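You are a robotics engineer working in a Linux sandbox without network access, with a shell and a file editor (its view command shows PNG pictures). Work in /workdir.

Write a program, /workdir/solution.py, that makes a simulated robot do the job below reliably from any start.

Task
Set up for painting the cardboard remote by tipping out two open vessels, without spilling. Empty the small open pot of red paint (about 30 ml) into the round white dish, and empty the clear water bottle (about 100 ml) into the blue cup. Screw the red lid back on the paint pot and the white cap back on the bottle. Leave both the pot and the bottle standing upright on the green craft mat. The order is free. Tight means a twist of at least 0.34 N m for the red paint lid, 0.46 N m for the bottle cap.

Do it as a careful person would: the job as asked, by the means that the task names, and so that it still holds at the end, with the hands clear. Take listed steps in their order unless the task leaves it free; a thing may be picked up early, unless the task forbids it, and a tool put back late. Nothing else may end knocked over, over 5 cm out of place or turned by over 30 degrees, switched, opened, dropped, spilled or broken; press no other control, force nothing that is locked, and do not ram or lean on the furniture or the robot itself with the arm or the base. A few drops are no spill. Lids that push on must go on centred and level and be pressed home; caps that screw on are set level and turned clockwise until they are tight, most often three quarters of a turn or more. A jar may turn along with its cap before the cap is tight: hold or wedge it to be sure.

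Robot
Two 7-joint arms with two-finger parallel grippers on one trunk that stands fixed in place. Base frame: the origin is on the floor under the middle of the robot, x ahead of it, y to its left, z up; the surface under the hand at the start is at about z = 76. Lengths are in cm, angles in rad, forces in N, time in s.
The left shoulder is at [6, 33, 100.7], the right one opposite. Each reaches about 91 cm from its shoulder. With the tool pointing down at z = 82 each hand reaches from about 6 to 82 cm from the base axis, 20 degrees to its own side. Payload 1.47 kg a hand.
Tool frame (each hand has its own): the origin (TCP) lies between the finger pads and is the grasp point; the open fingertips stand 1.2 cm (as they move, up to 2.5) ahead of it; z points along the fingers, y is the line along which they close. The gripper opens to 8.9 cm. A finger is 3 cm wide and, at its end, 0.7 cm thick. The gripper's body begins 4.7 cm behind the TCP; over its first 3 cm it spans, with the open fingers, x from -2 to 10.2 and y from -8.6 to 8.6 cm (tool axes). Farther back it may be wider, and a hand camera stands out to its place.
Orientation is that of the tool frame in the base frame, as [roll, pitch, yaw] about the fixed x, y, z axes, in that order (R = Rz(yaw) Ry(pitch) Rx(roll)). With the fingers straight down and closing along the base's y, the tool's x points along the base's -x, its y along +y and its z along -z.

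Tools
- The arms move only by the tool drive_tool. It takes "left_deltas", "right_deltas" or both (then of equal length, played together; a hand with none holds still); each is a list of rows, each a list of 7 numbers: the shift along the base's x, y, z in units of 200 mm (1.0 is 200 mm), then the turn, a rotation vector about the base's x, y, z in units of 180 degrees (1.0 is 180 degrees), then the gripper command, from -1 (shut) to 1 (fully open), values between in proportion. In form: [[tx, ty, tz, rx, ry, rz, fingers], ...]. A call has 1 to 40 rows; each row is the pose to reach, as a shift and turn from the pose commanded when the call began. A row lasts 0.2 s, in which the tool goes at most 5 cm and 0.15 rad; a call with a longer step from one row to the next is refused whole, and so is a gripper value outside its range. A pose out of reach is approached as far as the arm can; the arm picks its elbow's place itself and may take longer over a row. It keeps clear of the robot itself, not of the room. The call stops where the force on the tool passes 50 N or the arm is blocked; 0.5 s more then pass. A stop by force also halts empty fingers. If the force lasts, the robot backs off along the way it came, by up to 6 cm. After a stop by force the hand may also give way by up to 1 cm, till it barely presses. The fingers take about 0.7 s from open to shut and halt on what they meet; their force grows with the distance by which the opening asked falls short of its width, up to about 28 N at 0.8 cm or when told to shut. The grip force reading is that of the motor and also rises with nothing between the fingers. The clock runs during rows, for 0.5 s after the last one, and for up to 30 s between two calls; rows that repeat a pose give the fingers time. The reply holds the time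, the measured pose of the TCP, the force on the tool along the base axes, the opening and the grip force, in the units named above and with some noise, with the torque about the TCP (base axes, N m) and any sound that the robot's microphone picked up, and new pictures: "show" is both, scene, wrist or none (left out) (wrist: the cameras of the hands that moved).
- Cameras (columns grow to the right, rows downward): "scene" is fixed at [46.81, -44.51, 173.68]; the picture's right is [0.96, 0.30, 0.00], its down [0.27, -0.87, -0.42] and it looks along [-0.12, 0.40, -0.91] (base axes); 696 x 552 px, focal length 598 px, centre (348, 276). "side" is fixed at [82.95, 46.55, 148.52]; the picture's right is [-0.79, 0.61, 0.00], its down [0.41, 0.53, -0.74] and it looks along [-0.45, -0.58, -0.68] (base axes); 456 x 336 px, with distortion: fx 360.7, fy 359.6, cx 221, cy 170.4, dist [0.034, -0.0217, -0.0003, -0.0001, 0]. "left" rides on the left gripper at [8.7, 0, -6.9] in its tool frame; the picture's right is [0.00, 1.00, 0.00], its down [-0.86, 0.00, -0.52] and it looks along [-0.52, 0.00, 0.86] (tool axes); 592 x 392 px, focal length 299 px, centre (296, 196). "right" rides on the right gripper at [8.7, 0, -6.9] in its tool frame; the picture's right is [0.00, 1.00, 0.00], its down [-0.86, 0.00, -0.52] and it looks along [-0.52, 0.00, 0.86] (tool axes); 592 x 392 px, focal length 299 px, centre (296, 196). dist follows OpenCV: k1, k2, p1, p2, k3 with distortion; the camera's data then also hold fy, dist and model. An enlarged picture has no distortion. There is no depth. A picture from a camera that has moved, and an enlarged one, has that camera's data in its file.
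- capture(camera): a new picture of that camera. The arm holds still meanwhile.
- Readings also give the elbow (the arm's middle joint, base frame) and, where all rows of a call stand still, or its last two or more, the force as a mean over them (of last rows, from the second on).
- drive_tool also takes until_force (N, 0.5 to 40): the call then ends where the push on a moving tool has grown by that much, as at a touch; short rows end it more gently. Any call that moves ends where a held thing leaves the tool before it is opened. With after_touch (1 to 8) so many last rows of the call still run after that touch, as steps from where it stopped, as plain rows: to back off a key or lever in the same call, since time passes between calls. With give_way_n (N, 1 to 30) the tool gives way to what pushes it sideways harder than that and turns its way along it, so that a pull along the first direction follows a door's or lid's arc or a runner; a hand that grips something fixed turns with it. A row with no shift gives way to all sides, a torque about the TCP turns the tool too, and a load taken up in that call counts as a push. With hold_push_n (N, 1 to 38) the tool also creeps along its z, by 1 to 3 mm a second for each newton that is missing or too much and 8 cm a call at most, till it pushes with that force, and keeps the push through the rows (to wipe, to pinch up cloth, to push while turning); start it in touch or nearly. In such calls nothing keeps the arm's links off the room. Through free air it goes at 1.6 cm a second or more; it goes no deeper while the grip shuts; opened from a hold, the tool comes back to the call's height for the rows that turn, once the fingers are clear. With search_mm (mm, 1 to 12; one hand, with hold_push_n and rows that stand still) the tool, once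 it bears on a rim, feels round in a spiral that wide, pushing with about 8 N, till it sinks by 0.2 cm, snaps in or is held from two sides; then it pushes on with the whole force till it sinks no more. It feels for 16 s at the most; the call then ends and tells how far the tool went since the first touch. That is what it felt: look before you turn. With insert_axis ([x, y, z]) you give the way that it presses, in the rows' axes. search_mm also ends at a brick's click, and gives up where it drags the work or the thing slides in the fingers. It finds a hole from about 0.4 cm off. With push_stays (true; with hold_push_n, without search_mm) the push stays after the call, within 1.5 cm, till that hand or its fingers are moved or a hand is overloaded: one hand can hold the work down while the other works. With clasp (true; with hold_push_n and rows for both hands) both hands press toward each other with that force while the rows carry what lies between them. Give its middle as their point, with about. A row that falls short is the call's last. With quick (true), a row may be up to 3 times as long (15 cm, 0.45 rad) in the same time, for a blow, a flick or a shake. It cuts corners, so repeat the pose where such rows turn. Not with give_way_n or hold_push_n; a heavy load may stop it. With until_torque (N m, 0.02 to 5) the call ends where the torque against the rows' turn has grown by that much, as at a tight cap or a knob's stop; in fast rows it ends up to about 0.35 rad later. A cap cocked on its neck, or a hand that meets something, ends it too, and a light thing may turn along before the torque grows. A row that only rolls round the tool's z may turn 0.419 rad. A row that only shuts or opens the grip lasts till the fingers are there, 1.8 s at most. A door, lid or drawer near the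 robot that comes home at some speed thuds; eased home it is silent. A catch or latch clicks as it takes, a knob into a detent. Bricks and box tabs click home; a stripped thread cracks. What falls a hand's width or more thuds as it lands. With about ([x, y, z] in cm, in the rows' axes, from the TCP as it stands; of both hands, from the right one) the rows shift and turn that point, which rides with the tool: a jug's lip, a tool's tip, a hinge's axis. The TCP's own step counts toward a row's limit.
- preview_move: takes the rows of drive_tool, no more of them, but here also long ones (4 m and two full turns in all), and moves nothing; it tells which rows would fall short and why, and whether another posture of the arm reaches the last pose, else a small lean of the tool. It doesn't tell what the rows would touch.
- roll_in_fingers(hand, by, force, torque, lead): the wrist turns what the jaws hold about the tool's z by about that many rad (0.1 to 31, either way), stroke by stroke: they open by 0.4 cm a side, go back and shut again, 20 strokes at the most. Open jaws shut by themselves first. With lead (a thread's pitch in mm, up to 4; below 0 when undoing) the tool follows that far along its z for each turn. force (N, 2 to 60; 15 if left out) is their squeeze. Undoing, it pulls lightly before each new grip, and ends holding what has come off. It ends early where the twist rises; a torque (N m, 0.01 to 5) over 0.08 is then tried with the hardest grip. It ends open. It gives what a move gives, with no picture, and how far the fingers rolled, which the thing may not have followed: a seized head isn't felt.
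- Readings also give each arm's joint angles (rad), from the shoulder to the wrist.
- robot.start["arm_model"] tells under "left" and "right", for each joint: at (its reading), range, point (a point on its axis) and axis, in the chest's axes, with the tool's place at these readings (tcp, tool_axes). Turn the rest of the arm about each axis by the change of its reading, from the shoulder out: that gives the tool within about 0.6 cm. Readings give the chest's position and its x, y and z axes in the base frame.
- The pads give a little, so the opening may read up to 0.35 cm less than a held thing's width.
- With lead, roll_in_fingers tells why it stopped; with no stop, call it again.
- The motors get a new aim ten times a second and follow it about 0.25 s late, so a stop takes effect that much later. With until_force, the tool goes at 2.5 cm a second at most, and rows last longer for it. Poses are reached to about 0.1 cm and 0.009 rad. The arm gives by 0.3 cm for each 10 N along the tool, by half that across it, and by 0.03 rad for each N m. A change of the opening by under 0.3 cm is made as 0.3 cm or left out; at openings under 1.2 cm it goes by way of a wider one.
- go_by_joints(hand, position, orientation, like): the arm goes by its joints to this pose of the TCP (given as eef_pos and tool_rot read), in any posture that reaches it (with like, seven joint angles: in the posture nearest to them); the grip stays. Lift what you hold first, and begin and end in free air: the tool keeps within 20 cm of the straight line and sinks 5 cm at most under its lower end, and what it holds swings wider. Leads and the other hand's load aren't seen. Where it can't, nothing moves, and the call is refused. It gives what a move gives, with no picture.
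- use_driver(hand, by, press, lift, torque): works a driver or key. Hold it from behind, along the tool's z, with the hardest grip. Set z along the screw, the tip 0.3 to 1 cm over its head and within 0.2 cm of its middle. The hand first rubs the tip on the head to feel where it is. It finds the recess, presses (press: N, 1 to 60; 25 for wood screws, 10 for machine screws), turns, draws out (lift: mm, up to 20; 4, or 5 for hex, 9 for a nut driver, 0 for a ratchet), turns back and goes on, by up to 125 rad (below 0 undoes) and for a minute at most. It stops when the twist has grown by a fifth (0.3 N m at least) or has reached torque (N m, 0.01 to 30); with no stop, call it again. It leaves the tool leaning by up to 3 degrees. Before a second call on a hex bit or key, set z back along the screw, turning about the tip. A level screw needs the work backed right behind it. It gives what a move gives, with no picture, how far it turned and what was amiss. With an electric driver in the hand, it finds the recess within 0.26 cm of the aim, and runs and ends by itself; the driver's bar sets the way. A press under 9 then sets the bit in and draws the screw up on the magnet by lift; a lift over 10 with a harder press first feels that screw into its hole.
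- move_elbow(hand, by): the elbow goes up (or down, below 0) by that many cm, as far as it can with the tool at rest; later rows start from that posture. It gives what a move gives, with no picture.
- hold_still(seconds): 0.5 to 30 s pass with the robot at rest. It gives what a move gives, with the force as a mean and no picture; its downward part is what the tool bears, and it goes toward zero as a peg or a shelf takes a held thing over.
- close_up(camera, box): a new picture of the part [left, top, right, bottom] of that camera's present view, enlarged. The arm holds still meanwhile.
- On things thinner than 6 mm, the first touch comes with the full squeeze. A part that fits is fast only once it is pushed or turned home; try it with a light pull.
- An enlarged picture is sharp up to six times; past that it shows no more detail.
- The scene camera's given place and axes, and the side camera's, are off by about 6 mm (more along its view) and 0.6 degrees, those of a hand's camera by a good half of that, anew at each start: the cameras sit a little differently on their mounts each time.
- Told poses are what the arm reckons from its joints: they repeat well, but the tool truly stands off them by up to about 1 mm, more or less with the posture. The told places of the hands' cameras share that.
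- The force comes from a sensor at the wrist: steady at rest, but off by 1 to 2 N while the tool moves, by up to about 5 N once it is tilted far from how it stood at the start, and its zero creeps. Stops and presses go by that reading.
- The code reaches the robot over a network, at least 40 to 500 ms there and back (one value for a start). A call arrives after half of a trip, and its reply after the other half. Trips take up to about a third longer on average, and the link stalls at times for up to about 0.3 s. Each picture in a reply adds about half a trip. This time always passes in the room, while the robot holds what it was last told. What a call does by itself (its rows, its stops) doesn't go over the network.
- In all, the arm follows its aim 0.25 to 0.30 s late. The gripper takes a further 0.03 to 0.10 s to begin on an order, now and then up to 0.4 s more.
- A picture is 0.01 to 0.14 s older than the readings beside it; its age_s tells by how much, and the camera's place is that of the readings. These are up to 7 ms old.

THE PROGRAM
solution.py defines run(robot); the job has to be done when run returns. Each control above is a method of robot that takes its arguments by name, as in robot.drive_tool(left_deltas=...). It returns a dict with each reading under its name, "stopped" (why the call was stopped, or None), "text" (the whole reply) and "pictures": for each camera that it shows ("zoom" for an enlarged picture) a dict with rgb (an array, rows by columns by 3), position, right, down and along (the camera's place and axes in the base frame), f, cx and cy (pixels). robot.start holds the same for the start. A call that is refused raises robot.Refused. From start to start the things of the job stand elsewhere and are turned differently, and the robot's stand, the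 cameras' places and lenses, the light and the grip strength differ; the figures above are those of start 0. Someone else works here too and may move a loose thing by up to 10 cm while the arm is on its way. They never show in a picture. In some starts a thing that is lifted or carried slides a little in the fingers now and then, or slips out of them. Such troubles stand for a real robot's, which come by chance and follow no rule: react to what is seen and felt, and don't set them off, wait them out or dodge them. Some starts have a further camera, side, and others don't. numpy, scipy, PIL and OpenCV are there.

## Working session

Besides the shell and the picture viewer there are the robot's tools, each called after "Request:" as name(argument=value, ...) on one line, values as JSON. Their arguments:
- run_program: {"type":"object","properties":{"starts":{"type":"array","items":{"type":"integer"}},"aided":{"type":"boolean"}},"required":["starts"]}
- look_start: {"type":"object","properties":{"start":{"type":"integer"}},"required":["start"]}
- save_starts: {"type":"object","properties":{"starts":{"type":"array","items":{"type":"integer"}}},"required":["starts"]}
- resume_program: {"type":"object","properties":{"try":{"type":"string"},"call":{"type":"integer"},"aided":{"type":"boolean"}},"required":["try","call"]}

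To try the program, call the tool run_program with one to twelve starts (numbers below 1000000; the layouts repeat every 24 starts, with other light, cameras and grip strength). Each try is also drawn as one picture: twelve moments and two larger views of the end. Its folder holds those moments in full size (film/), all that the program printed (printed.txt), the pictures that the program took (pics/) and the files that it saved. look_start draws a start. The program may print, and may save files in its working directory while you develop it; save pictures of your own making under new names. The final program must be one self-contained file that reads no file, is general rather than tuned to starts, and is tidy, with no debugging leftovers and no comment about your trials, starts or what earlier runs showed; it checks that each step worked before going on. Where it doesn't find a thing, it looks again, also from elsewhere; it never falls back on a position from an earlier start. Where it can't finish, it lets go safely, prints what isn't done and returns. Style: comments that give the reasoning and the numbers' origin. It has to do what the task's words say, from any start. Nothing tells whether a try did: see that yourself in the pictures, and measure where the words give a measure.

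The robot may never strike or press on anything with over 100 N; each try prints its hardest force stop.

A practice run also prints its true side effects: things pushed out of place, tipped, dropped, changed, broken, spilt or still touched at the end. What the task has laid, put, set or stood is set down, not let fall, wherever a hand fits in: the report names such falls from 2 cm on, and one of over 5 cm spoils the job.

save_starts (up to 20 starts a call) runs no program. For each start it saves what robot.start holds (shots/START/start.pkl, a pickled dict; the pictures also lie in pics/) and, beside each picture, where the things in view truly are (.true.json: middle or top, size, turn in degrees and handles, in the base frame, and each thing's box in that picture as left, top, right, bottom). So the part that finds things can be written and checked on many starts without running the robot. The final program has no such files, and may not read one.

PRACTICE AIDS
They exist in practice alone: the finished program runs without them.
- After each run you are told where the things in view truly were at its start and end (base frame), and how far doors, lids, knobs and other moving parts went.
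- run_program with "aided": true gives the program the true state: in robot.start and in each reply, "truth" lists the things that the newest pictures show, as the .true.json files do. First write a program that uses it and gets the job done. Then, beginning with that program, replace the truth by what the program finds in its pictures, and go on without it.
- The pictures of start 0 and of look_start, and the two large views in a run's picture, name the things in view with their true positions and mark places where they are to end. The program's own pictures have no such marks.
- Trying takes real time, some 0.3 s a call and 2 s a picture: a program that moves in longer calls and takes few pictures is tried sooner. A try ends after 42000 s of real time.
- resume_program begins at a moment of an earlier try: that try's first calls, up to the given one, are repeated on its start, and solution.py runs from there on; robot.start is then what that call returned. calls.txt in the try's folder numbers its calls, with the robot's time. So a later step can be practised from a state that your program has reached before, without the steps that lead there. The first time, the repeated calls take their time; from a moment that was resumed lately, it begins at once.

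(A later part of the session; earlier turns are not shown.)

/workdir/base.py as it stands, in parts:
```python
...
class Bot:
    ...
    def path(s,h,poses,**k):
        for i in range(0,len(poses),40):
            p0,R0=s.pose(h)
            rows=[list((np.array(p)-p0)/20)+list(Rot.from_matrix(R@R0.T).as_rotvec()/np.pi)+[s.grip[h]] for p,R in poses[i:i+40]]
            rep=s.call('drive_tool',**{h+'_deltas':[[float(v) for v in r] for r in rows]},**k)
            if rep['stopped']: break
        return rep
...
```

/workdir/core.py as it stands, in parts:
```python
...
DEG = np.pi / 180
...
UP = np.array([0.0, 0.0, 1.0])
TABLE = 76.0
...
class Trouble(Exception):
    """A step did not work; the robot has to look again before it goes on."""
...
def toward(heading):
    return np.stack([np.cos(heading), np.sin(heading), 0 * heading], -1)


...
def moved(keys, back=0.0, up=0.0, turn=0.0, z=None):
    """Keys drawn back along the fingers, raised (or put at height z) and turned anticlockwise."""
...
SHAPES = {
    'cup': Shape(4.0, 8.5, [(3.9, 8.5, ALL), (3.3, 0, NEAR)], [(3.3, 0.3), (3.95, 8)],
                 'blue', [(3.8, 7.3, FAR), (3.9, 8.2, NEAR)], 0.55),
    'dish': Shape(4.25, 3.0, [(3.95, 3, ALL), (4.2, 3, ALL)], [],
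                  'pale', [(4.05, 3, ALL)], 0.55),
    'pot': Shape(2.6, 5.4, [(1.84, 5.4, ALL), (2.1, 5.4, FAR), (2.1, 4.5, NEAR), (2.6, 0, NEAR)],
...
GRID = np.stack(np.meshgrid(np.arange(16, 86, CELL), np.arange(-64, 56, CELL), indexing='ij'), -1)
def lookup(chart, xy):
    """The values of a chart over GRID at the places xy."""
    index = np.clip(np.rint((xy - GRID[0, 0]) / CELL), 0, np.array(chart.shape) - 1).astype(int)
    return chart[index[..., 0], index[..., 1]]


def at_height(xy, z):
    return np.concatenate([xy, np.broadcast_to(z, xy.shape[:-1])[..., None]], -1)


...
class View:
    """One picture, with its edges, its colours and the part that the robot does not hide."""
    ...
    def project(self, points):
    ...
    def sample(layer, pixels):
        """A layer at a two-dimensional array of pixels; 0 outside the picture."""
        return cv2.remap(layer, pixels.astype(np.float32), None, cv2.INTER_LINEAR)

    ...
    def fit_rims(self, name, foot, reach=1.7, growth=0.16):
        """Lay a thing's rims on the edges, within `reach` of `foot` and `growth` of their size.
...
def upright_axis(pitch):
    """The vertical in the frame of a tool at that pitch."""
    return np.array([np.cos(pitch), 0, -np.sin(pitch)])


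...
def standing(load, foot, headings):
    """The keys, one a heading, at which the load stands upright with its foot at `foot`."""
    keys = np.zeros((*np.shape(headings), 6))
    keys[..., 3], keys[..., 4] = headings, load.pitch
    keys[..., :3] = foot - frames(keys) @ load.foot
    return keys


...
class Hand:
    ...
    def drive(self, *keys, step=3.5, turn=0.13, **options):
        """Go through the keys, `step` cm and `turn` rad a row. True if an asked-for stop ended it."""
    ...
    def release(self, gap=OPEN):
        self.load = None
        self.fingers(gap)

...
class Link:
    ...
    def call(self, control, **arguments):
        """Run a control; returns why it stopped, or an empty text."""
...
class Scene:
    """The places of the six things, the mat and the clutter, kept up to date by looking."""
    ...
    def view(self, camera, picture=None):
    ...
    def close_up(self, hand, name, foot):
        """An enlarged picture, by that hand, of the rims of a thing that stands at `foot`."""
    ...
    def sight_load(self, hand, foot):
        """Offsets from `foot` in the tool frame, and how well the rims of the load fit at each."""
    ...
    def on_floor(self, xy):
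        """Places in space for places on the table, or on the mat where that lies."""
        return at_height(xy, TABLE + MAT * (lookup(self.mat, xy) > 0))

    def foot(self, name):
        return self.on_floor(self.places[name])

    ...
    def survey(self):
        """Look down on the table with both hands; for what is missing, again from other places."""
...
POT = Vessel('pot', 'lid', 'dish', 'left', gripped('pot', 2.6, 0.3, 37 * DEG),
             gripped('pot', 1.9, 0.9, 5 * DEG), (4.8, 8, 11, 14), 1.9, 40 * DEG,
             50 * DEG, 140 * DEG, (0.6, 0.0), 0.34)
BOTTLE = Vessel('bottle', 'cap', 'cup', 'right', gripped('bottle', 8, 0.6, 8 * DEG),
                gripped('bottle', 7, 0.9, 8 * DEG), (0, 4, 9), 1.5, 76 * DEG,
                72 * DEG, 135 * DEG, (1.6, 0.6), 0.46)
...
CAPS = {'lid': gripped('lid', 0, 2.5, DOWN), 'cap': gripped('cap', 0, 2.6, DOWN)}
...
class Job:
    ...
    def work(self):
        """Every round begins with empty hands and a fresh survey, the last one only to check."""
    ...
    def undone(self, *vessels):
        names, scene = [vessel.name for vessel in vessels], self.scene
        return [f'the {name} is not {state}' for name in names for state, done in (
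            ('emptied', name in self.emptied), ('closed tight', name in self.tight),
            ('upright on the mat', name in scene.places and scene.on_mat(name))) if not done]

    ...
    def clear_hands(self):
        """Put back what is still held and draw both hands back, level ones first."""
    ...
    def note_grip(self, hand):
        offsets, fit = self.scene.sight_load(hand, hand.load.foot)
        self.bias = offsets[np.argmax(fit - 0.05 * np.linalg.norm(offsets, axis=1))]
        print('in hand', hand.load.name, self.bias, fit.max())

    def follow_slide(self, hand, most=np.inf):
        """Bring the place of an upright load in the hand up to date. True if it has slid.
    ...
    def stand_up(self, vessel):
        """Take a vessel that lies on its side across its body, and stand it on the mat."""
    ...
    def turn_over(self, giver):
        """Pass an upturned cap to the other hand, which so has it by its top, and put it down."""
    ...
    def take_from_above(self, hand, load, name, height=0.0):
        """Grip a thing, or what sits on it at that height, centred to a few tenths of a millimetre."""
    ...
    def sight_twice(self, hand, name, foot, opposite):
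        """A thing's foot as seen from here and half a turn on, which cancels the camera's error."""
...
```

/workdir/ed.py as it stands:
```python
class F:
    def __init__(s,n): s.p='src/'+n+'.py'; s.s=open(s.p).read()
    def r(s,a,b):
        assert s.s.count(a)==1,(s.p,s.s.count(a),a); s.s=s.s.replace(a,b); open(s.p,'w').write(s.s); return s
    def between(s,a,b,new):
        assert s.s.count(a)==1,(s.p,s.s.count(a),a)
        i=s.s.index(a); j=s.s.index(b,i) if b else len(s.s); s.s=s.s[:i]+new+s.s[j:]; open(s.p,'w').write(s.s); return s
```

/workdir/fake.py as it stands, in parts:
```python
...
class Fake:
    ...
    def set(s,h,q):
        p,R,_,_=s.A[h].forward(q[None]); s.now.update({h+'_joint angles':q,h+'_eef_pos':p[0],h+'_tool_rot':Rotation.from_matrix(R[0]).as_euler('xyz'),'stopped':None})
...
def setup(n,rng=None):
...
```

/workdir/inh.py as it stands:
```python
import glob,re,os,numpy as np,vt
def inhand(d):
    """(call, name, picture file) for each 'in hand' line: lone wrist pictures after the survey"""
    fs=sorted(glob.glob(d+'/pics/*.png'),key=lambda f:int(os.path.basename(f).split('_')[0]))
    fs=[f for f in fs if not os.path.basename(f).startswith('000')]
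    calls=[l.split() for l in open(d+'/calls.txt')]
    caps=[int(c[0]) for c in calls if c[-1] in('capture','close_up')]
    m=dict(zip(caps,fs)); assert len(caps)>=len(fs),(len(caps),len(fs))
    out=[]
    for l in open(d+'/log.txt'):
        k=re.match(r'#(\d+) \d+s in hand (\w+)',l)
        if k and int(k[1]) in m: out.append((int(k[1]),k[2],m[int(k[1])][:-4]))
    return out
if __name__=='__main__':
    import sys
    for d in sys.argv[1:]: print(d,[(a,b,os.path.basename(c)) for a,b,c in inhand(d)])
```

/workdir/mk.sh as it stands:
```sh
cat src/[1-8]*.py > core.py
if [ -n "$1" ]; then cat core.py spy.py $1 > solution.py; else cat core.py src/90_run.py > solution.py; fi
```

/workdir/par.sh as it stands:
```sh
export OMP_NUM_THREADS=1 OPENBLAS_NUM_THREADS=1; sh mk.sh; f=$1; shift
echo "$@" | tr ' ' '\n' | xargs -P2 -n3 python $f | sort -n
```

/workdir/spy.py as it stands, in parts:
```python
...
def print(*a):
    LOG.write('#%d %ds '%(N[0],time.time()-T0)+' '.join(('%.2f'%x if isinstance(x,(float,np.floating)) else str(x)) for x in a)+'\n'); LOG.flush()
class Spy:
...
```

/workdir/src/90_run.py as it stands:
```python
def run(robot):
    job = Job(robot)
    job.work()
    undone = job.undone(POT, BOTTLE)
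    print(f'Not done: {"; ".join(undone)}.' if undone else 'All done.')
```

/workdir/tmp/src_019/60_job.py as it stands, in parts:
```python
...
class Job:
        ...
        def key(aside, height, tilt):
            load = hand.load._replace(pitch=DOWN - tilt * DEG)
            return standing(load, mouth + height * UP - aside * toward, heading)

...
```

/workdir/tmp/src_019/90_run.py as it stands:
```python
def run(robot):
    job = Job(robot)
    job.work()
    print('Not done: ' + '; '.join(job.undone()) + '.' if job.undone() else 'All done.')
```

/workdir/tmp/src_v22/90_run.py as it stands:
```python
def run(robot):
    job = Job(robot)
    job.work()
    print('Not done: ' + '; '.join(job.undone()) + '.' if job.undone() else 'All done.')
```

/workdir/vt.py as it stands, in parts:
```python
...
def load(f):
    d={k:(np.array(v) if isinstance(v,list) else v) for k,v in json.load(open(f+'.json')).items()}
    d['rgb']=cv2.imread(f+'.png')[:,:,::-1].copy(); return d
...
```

```bash
cd /workdir && python - <<'EOF'
from inh import *
import cv2
ims=[]
for d in sorted(glob.glob('runs/022*'))[:9]:
    for c,n,f in inhand(d):
        if n=='cap': ims.append(cv2.resize(cv2.imread(f+'.png')[190:340,196:396],None,fx=2,fy=2,interpolation=cv2.INTER_CUBIC))
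cv2.imwrite('tmp/a.png',np.vstack([np.hstack(ims[i:i+4]) for i in range(0,12,4)]))
EOF
```

```text
(no output)
```

View /workdir/tmp/a.png

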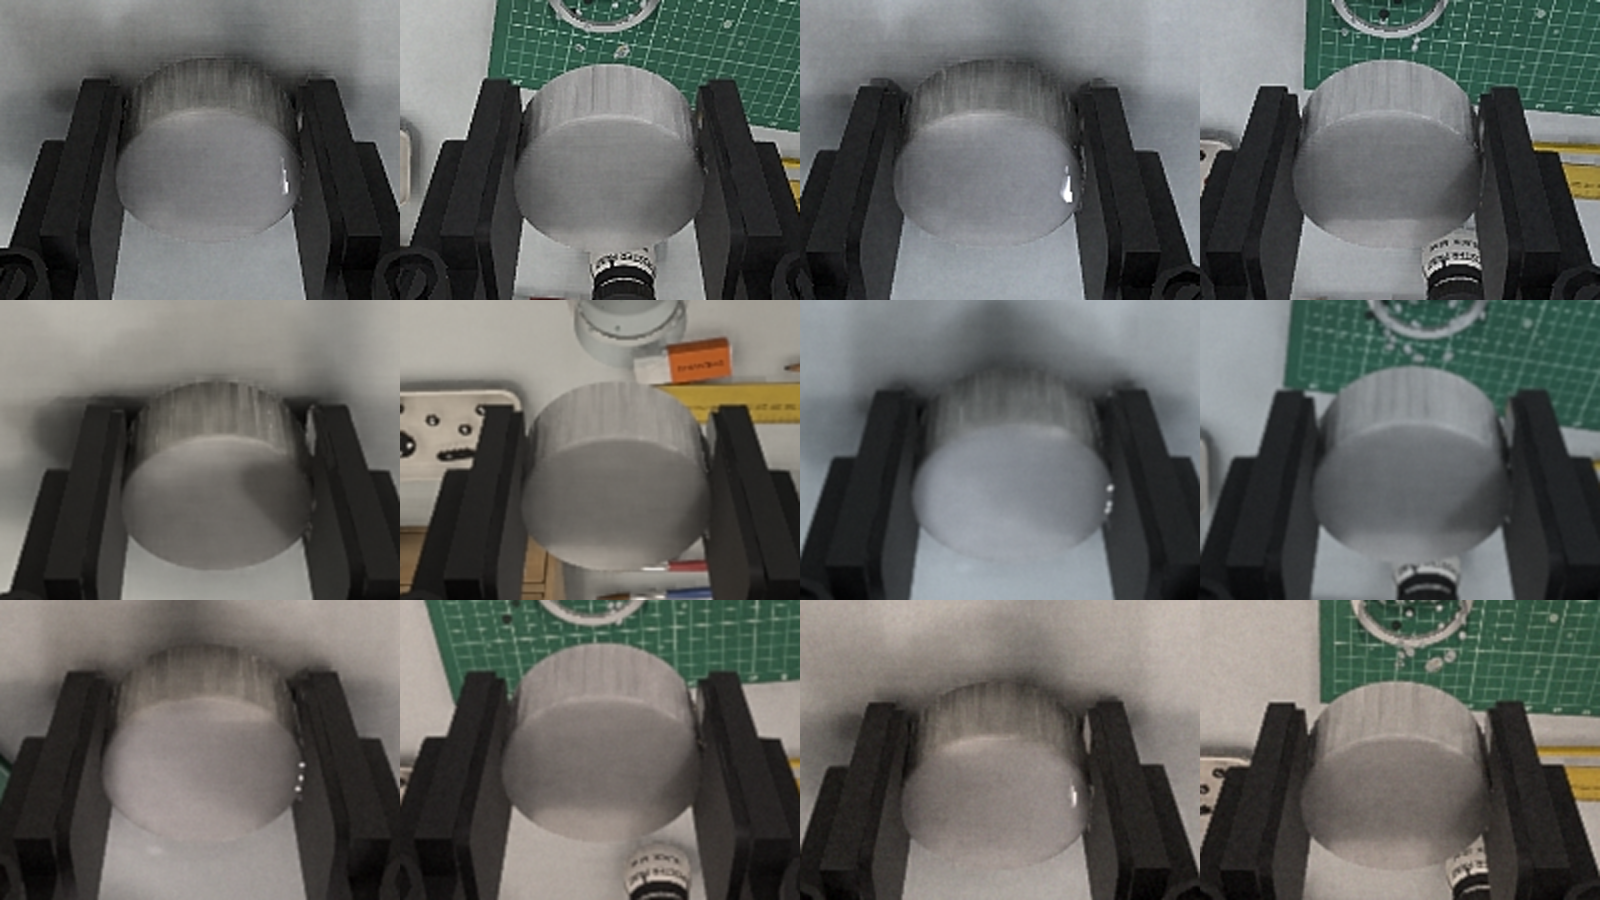

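```bash
cd /workdir && cat > t_hand4.py <<'EOF'
import sys
from core import *
from inh import *
LO={'pot':POT.grip,'bottle':BOTTLE.grip,**CAPS}
class H: pass
def sight(p,n,foot,W):
    y=p['right']; x=-.857*p['down']-.516*p['along']; z=np.cross(x,y); T=np.c_[x,y,z]
    h=H(); h.name='h'; h.tool=T; h.position=p['position']-T@[8.7,0,-6.9]; h.load=LO[n]
    s=H(); s.link=H(); s.link.robot=H(); s.link.robot.capture=lambda camera:{'pictures':{'h':p}}; s.white={'h':W}; s.shapes=SHAPES
    return Scene.sight_load(s,h,foot)
for d in sorted(glob.glob('runs/022*')):
    s='';last=None
    for c,n,f in inhand(d):
        if n not in sys.argv[1:] or (n=='pot' and c>190): continue
        p=vt.load(f); v0=View(vt.load(d+'/pics/000_'+f.split('_')[-1])); px=v0.project(at_height(GRID[30:100,40:240],TABLE)); W=np.median(v0.sample(v0.log,px)[v0.sample(v0.clear,px)>.99],0)
        up=upright_axis(LO[n].pitch)
        if n!=last:
            g,fit=sight(p,n,LO[n].foot,W); bias=g[np.argmax(fit-.05*np.linalg.norm(g,axis=1))]; s+=' |%s'%n
        else:
          for sl in (0,.4,.9):
            g,fit=sight(p,n,LO[n].foot+bias+sl*up,W); i=np.argmax(fit-.1*np.linalg.norm(np.cross(g,up),axis=1))
            s+='  %.1f(%.2f/%.2f)'%(g[i]@up,fit[i],fit[np.linalg.norm(g,axis=1)<.13].max())
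        last=n
    print(d[-2:],s)
EOF
python t_hand4.py cap lid
```

```text
34  |lid  0.1(0.93/0.93)  -0.3(0.93/0.39)  -0.9(0.92/0.09) |cap  0.8(0.48/0.37)  0.4(0.48/0.42)  -0.2(0.49/0.17)
35  |lid  0.0(0.83/0.83)  -0.4(0.83/0.25)  -1.0(0.85/0.21) |cap  -0.0(0.43/0.43)  -0.4(0.43/0.21)  -0.9(0.42/0.07)
36 
37  |lid  0.0(0.91/0.91)  -0.4(0.91/0.27)  -0.9(0.89/0.15) |cap  -0.0(0.41/0.41)  -0.4(0.41/0.27)  -0.9(0.42/0.08)
38  |lid  -0.1(0.88/0.87)  -0.5(0.88/0.35)  -1.0(0.87/0.18) |cap  -0.1(0.49/0.48)  -0.5(0.49/0.32)  -1.0(0.47/0.03)
39  |lid  0.0(0.90/0.90)  -0.4(0.90/0.31)  -0.9(0.88/0.09) |cap  -0.1(0.48/0.48)  -0.5(0.48/0.27)  -1.0(0.48/0.04)
40  |lid  0.0(0.86/0.87)  -0.4(0.86/0.40)  -0.9(0.86/0.11)  0.2(0.78/0.73)  -0.2(0.78/0.06)  -0.6(0.78/0.17) |cap  -0.4(0.47/0.35)  -0.8(0.47/0.35)  -1.3(0.49/0.19)
41  |lid  0.0(0.86/0.86)  -0.4(0.86/0.31)  -0.9(0.84/0.15) |cap  0.1(0.43/0.43)  -0.3(0.43/0.35)  -0.8(0.44/0.10)
42  |lid  0.0(0.97/0.97)  -0.4(0.97/0.23)  -0.9(0.95/0.16) |cap  0.5(0.44/0.36)  0.1(0.44/0.31)  -0.4(0.43/0.09)
43  |lid  0.0(0.88/0.88)  -0.4(0.88/0.28)  -1.0(0.89/0.06) |cap  0.1(0.49/0.49)  -0.3(0.49/0.30)  -0.8(0.49/0.03)
44  |lid  0.0(0.92/0.92)  -0.4(0.92/0.26)  -0.9(0.92/0.13) |cap  0.1(0.53/0.53)  -0.3(0.53/0.33)  -0.8(0.53/0.09)
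45  |lid  0.0(0.85/0.85)  -0.4(0.85/0.37)  -0.9(0.86/0.09)
```

```bash
cd /workdir && python - <<'EOF'
from ed import F
v=F('20_vision')
v.r('''        return foot + best * [1, 1, 0], best[2], fit.max()
''','''        return foot + best * [1, 1, 0], best[2], fit.max()

    def hollow(self, name, foot):
        """Whether a cap is upturned: its far wall is then 0.5 darker than rim or floor, else 0.05."""
        radius, height = SHAPES[name][:2]
        spokes = toward(np.arctan2(*(foot - self.eye)[1::-1]) + np.linspace(-1, 1, 20))
        rings = foot + height * UP + radius * np.arange(0, 1.09, 0.04)[:, None, None] * spokes
        light = self.sample(self.log, self.project(rings))[..., 0].mean(1)
        return min(light[:24].max(), light[18:].max()) - light[18] > 0.25
''')
j=F('60_job')
j.between("    def sight_twice","    def put_cap_on",'''    def sight_twice(self, hand, name, foot, opposite):
        """A thing's foot as seen from here and half a turn on, and whether it is open on top.

        The two looks err in opposite directions, so their mean is free of the camera's error.
        """
        views = [self.scene.close_up(hand, name, foot)]
        hand.drive(opposite)
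        views.append(self.scene.close_up(hand, name, foot))
        feet, sizes, fits = zip(*(view.fit_rims(name, foot) for view in views))
        print('sight', name, foot, *feet, *sizes, *fits)
        if min(fits) < 0.35 or np.linalg.norm(feet[0] - feet[1]) > 2.6:
            return None, False
        # A camera that is nearer than it is told to be enlarges the offset as much as the rims.
        under = at_height(opposite[:2], foot[2])
        return (under + (sum(feet) - 2 * under) / sum(sizes),
                all(view.hollow(name, seen) for view, seen in zip(views, feet)))

''')
j.r("            foot = self.sight_twice(hand, load.name,","            foot, upturned = self.sight_twice(hand, load.name,")
j.r("""            self.note_grip(hand)
            return
        raise""","""            if not upturned or height:
                return self.note_grip(hand)
            self.turn_over(hand)
        raise""")
j.r("""            foot = self.sight_twice(hand, vessel.name, foot, wound)
            self.follow_slide(hand, 0.3)
            if foot is not None:
                mouth = foot + SHAPES[vessel.name].height * UP
""","""            foot = self.sight_twice(hand, vessel.name, foot, wound)[0]
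            if foot is not None:
                mouth = foot + SHAPES[vessel.name].height * UP
                hand.drive(standing(hand.load, mouth + 1.5 * UP, wound[3]), step=1.5)
                self.follow_slide(hand, 0)
""")
import pickle
M={}
for n,m in {8:'fall',11:'fall',12:'fall',13:'fall',14:'fall',15:'flip',16:'flip',17:'moved',18:'moved',19:'moved',20:'moved',21:'moved',22:'fall',23:'fall'}.items():
    M[round(pickle.load(open(f'shots/{n}/start.pkl','rb'))['left_eef_pos'][0],2)]=(n,m)
open('e11.py','w').write('MODES=%r\n'%M+'''
def run(robot):
    x=robot.start['left_eef_pos'][0]; n,mode=MODES[min(MODES,key=lambda k:abs(k-x))]; print('mode',n,mode); rng=np.random.default_rng(n)
    job=Job(Spy(robot)); sc=job.scene; done=set()
    if mode=='flip':
        job.clear_hands(); sc.survey()
        for v in (POT,BOTTLE):
            h=job.hands[v.side]
            try: job.take_from_above(h,CAPS[v.cap],v.cap); job.turn_over(h)
            except Trouble as t: print('TROUBLE',t); job.clear_hands()
    if mode=='fall':
        o=job.deliver
        def deliver(h,path):
            nm=h.load.name
            if nm in done or nm not in job.emptied: return o(h,path)
            done.add(nm); h.drive(*path[:rng.choice([13,17])],step=2); k=moved(h.key,z=max(h.key[2],87)); h.drive(k)
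            k=k.copy()
            if nm=='pot': k[2]=82; k[4]=118*DEG
            else: k[5]=rng.choice([-35,35])*DEG; k[4]+=rng.uniform(0,.3)
            h.drive(k); h.release(); job.link.call('hold_still',seconds=2); raise Trouble('TEST DROP')
        job.deliver=deliver
    if mode=='moved':
        def shift(nm):
            if nm in done: return
            done.add(nm)
            for _ in range(99):
                p=sc.places[nm]+rng.uniform(4,10)*toward(np.array(rng.uniform(0,7)))[:2]
                if p[0]>28 and all(np.linalg.norm(p-sc.places[k])>9 for k in sc.places if k!=nm) and lookup(sc.clutter,p)>6: break
            print('TEST SHIFT',nm,sc.places[nm],p); sc.places[nm]=p
        def before(f,g):
            o=getattr(job,f); setattr(job,f,lambda *a:(g(*a),o(*a))[1])
        before('take_from_side',lambda v:shift(v.name)); before('pour',lambda h,v:n%2 and shift(v.receiver)); before('take_from_above',lambda h,l,nm,*a:shift(nm))
        before('put_cap_on',lambda h,v:(done.discard(v.name),shift(v.name)))
    job.work(); print('undone',job.undone(POT,BOTTLE),{k:int(v) for k,v in TM.items()},'cpu',int(time.process_time()))
''')
print(M)
EOF
cat > t_fall.py <<'EOF'
from fake import *
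for n in map(int,sys.argv[1:]):
    out=setup(n%24); r=Fake(n%24); job=Job(r); sc=job.scene; job.clear_hands(); rng=np.random.default_rng(n); v=(POT,BOTTLE)[n%2]
    core.print=lambda *a: out.append(' '.join(str(np.round(x,2)) if not isinstance(x,str) else x for x in a)) if a[0]=='stand up' else 0
    del sc.places[v.name]; job.emptied.add(v.name)
    while 1:
        p=np.array([rng.uniform(38,78),rng.uniform(-30,25)])
        if all(np.linalg.norm(p-q)>(12 if n%2 else 8) for q in sc.places.values()) and lookup(sc.clutter,p)>5: break
    hd=rng.uniform(0,6.28); sc.fallen[v.name]=(sc.on_floor(p)+SHAPES[v.name].radius*UP,np.float64(hd)); Scene.find_fallen=lambda *a:True; sc.white={}; t=time.time()
    try: job.stand_up(v); res='OK'
    except Trouble as e: res=str(e)
    print(n,v.name,p.round(),int(hd/DEG),res,out,'%.0fs'%(time.time()-t))
EOF
sh par.sh t_fall.py $(seq 0 23) 2>&1 | grep -v -i -E 'gimbal|^ '
```

```text
{46.26: (8, 'fall'), 45.74: (11, 'fall'), 37.88: (12, 'fall'), 36.17: (13, 'fall'), 37.97: (14, 'fall'), 37.4: (15, 'flip'), 31.78: (16, 'flip'), 39.78: (17, 'moved'), 38.78: (18, 'moved'), 41.03: (19, 'moved'), 36.29: (20, 'moved'), 38.46: (21, 'moved'), 37.44: (22, 'fall'), 33.92: (23, 'fall')}
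0 pot [ 40. -29.] 292 the fallen pot is out of reach ['stand up right -0.7 -10.0'] 0s
1 bottle [71. -7.] 197 OK ['stand up right 0.9 0.0'] 1s
2 pot [ 71. -25.] 215 OK ['stand up right 0.64 10.0'] 5s
3 bottle [70.  2.] 33 OK ['stand up left 0.95 -10.0'] 1s
4 pot [76. -2.] 351 the fallen pot is out of reach ['stand up right -38.67 30.0'] 0s
5 bottle [70. 14.] 185 OK ['stand up left 0.96 0.0'] 1s
6 pot [ 60. -11.] 132 OK ['stand up right 0.96 0.0'] 1s
7 bottle [ 69. -18.] 108 OK ['stand up right 0.97 0.0'] 1s
8 pot [73. -8.] 157 OK ['stand up right 0.96 0.0'] 1s
9 bottle [62. 13.] 257 OK ['stand up left 0.97 0.0'] 1s
10 pot [ 76. -19.] 298 the fallen pot is out of reach ['stand up right -4.45 30.0'] 0s
11 bottle [ 62. -28.] 53 OK ['stand up right 0.96 0.0'] 1s
12 pot [ 46. -20.] 125 the fallen pot is out of reach ['stand up left -0.34 10.0'] 0s
13 bottle [73. 17.] 291 OK ['stand up left 0.96 10.0'] 1s
14 pot [ 71. -10.] 252 OK ['stand up right 0.94 0.0'] 1s
15 bottle [ 67. -11.] 164 OK ['stand up right 0.96 0.0'] 1s
16 pot [61. -6.] 33 OK ['stand up left 0.57 -30.0'] 2s
17 bottle [ 72. -21.] 200 OK ['stand up right 0.9 0.0'] 1s
18 pot [54.  9.] 101 OK ['stand up left 0.9 0.0'] 2s
19 bottle [50. 10.] 281 OK ['stand up left 0.96 0.0'] 1s
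20 pot [49. -5.] 43 OK ['stand up left 0.93 0.0'] 2s
21 bottle [69.  3.] 255 OK ['stand up left 0.96 10.0'] 1s
22 pot [40.  1.] 218 OK ['stand up right 0.01 -10.0'] 1s
23 bottle [66.  5.] 46 OK ['stand up left 0.94 0.0'] 1s
```

```bash
cd /workdir && ls && wc -l src/* && cat mk.sh && cat e11.py && cat spy.py
```

```text
an.py
base.py
build.sh
core.py
dbg.py
e1.py
e10.py
e11.py
e2.py
e3.py
e4.py
e5.py
e6.py
e7.py
e8.py
e9.py
ed.py
ev.py
exp_common.py
fake.py
grid.py
inh.py
kin.py
layouts.json
lg.sh
log.txt
lr.sh
mk.sh
mont.py
ortho.py
ov.py
par.sh
pics
plan.py
prof.py
res.py
runs
shots
solution.py
spy.py
src
start0
study.py
t_c.py
t_det.py
t_fall.py
t_flip.py
t_flip2.py
t_hand.py
t_hand2.py
t_hand3.py
t_hand4.py
t_hold.py
t_l20.py
t_l53.py
t_lie.py
t_lie2.py
t_pour.py
t_rim.py
t_rim2.py
t_up.py
tab.py
tmp
vt.py
  188 src/10_head.py
  235 src/20_vision.py
  209 src/30_rig.py
  216 src/40_scene.py
  279 src/50_plan.py
  373 src/60_job.py
    5 src/90_run.py
 1505 total
cat src/[1-8]*.py > core.py
if [ -n "$1" ]; then cat core.py spy.py $1 > solution.py; else cat core.py src/90_run.py > solution.py; fi
MODES={46.26: (8, 'fall'), 45.74: (11, 'fall'), 37.88: (12, 'fall'), 36.17: (13, 'fall'), 37.97: (14, 'fall'), 37.4: (15, 'flip'), 31.78: (16, 'flip'), 39.78: (17, 'moved'), 38.78: (18, 'moved'), 41.03: (19, 'moved'), 36.29: (20, 'moved'), 38.46: (21, 'moved'), 37.44: (22, 'fall'), 33.92: (23, 'fall')}

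def run(robot):
    x=robot.start['left_eef_pos'][0]; n,mode=MODES[min(MODES,key=lambda k:abs(k-x))]; print('mode',n,mode); rng=np.random.default_rng(n)
    job=Job(Spy(robot)); sc=job.scene; done=set()
    if mode=='flip':
        job.clear_hands(); sc.survey()
        for v in (POT,BOTTLE):
            h=job.hands[v.side]
            try: job.take_from_above(h,CAPS[v.cap],v.cap); job.turn_over(h)
            except Trouble as t: print('TROUBLE',t); job.clear_hands()
    if mode=='fall':
        o=job.deliver
        def deliver(h,path):
            nm=h.load.name
            if nm in done or nm not in job.emptied: return o(h,path)
            done.add(nm); h.drive(*path[:rng.choice([13,17])],step=2); k=moved(h.key,z=max(h.key[2],87)); h.drive(k)
            k=k.copy()
            if nm=='pot': k[2]=82; k[4]=118*DEG
            else: k[5]=rng.choice([-35,35])*DEG; k[4]+=rng.uniform(0,.3)
            h.drive(k); h.release(); job.link.call('hold_still',seconds=2); raise Trouble('TEST DROP')
        job.deliver=deliver
    if mode=='moved':
        def shift(nm):
            if nm in done: return
            done.add(nm)
            for _ in range(99):
                p=sc.places[nm]+rng.uniform(4,10)*toward(np.array(rng.uniform(0,7)))[:2]
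                if p[0]>28 and all(np.linalg.norm(p-sc.places[k])>9 for k in sc.places if k!=nm) and lookup(sc.clutter,p)>6: break
            print('TEST SHIFT',nm,sc.places[nm],p); sc.places[nm]=p
        def before(f,g):
            o=getattr(job,f); setattr(job,f,lambda *a:(g(*a),o(*a))[1])
        before('take_from_side',lambda v:shift(v.name)); before('pour',lambda h,v:n%2 and shift(v.receiver)); before('take_from_above',lambda h,l,nm,*a:shift(nm))
        before('put_cap_on',lambda h,v:(done.discard(v.name),shift(v.name)))
    job.work(); print('undone',job.undone(POT,BOTTLE),{k:int(v) for k,v in TM.items()},'cpu',int(time.process_time()))
import sys,time
np.set_printoptions(precision=2,suppress=True,linewidth=220)
NAMES={'pot':'red paint pot','lid':'red paint lid','dish':'mixing dish','bottle':'water bottle','cap':'bottle cap','cup':'brush water cup','mat':'green craft mat'}
LOG=open('log.txt','w'); N=[0]; TM={}; T0=time.time()
def print(*a):
    LOG.write('#%d %ds '%(N[0],time.time()-T0)+' '.join(('%.2f'%x if isinstance(x,(float,np.floating)) else str(x)) for x in a)+'\n'); LOG.flush()
class Spy:
    def __init__(s,r):
        s.r=r; s.start=r.start; s.Refused=r.Refused; s.prev={}; s.T={}; s.note(r.start)
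    def note(s,rep):
        for t in rep.get('truth',[]):
            k=[k for k in NAMES if NAMES[k]==t['name'] and 'centre' in t]
            if not k: continue
            k=k[0]; s.T[k]=t; c=np.array(t['centre']); st=('world',c,t['tilt'])
            for h in ('left','right'):
                p,R=np.array(rep[h+'_eef_pos']),Rotation.from_euler('xyz',rep[h+'_tool_rot']).as_matrix()
                if rep[h+'_grasp_force']>10 and np.linalg.norm(c-p)<3.5: st=(h,R.T@(c-p),t['tilt'])
            o=s.prev.get(k)
            if o is None or o[0]!=st[0] or np.linalg.norm(o[1]-st[1])>.25:
                if o is not None: print('   true',k,o[0],o[1],'->',st[0],st[1],'tilt',st[2],'yaw',t['yaw'])
                s.prev[k]=st
    def __getattr__(s,name):
        def f(**k):
            t=time.time(); rep=getattr(s.r,name)(**k); N[0]+=1; TM[name]=TM.get(name,0)+time.time()-t
            if 'left_eef_pos' in rep: s.note(rep)
            if rep['stopped'] and 'as was asked' not in rep['stopped']: print('   STOP',rep['stopped'])
            for l in rep['text'].splitlines():
                if 'sound' in l or 'hear' in l: print('  ',l)
            return rep
        return f
def watch(cls,name,show):
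    f=getattr(cls,name)
    def g(self,*a,**k):
        r=f(self,*a,**k); show(self,r,*a); return r
    setattr(cls,name,g)
def errs(sc):
    T=sc.link.robot.T
    return ' '.join('%s %.1f'%(k,np.linalg.norm(p-T[k]['centre'][:2])) if k in T else '%s %s'%(k,p.round(1)) for k,p in sc.places.items())
watch(Scene,'survey',lambda s,r:print('survey',errs(s),'mat area',int((s.mat>0).sum()*CELL**2),'real',int(time.time()-T0)))
watch(Scene,'changed',lambda s,r,w:print('changed',w,r,errs(s)) if r else 0)
watch(Planner,'pour',lambda s,r,*a:print('plan pour',r[0],'heads',r[1].key[3]/DEG,r[3][0,3]/DEG))
watch(Planner,'top_grasp',lambda s,r,*a:print('plan top',r[0],r[1]))

_pl=Hand._play
def _play(self,*a):
    try: return _pl(self,*a)
    except Trouble as t:
        if 'short' in str(t): print('   SHORT',self.q,self.position,a[0][-1],[l for l in self.link.now['text'].splitlines() if ':' not in l[:22]][:3])
        raise
Hand._play=_play
watch(Job,'deliver',lambda s,r,h,p:print('plan delivered at z',p[8,2],'to',p[-1]))
```

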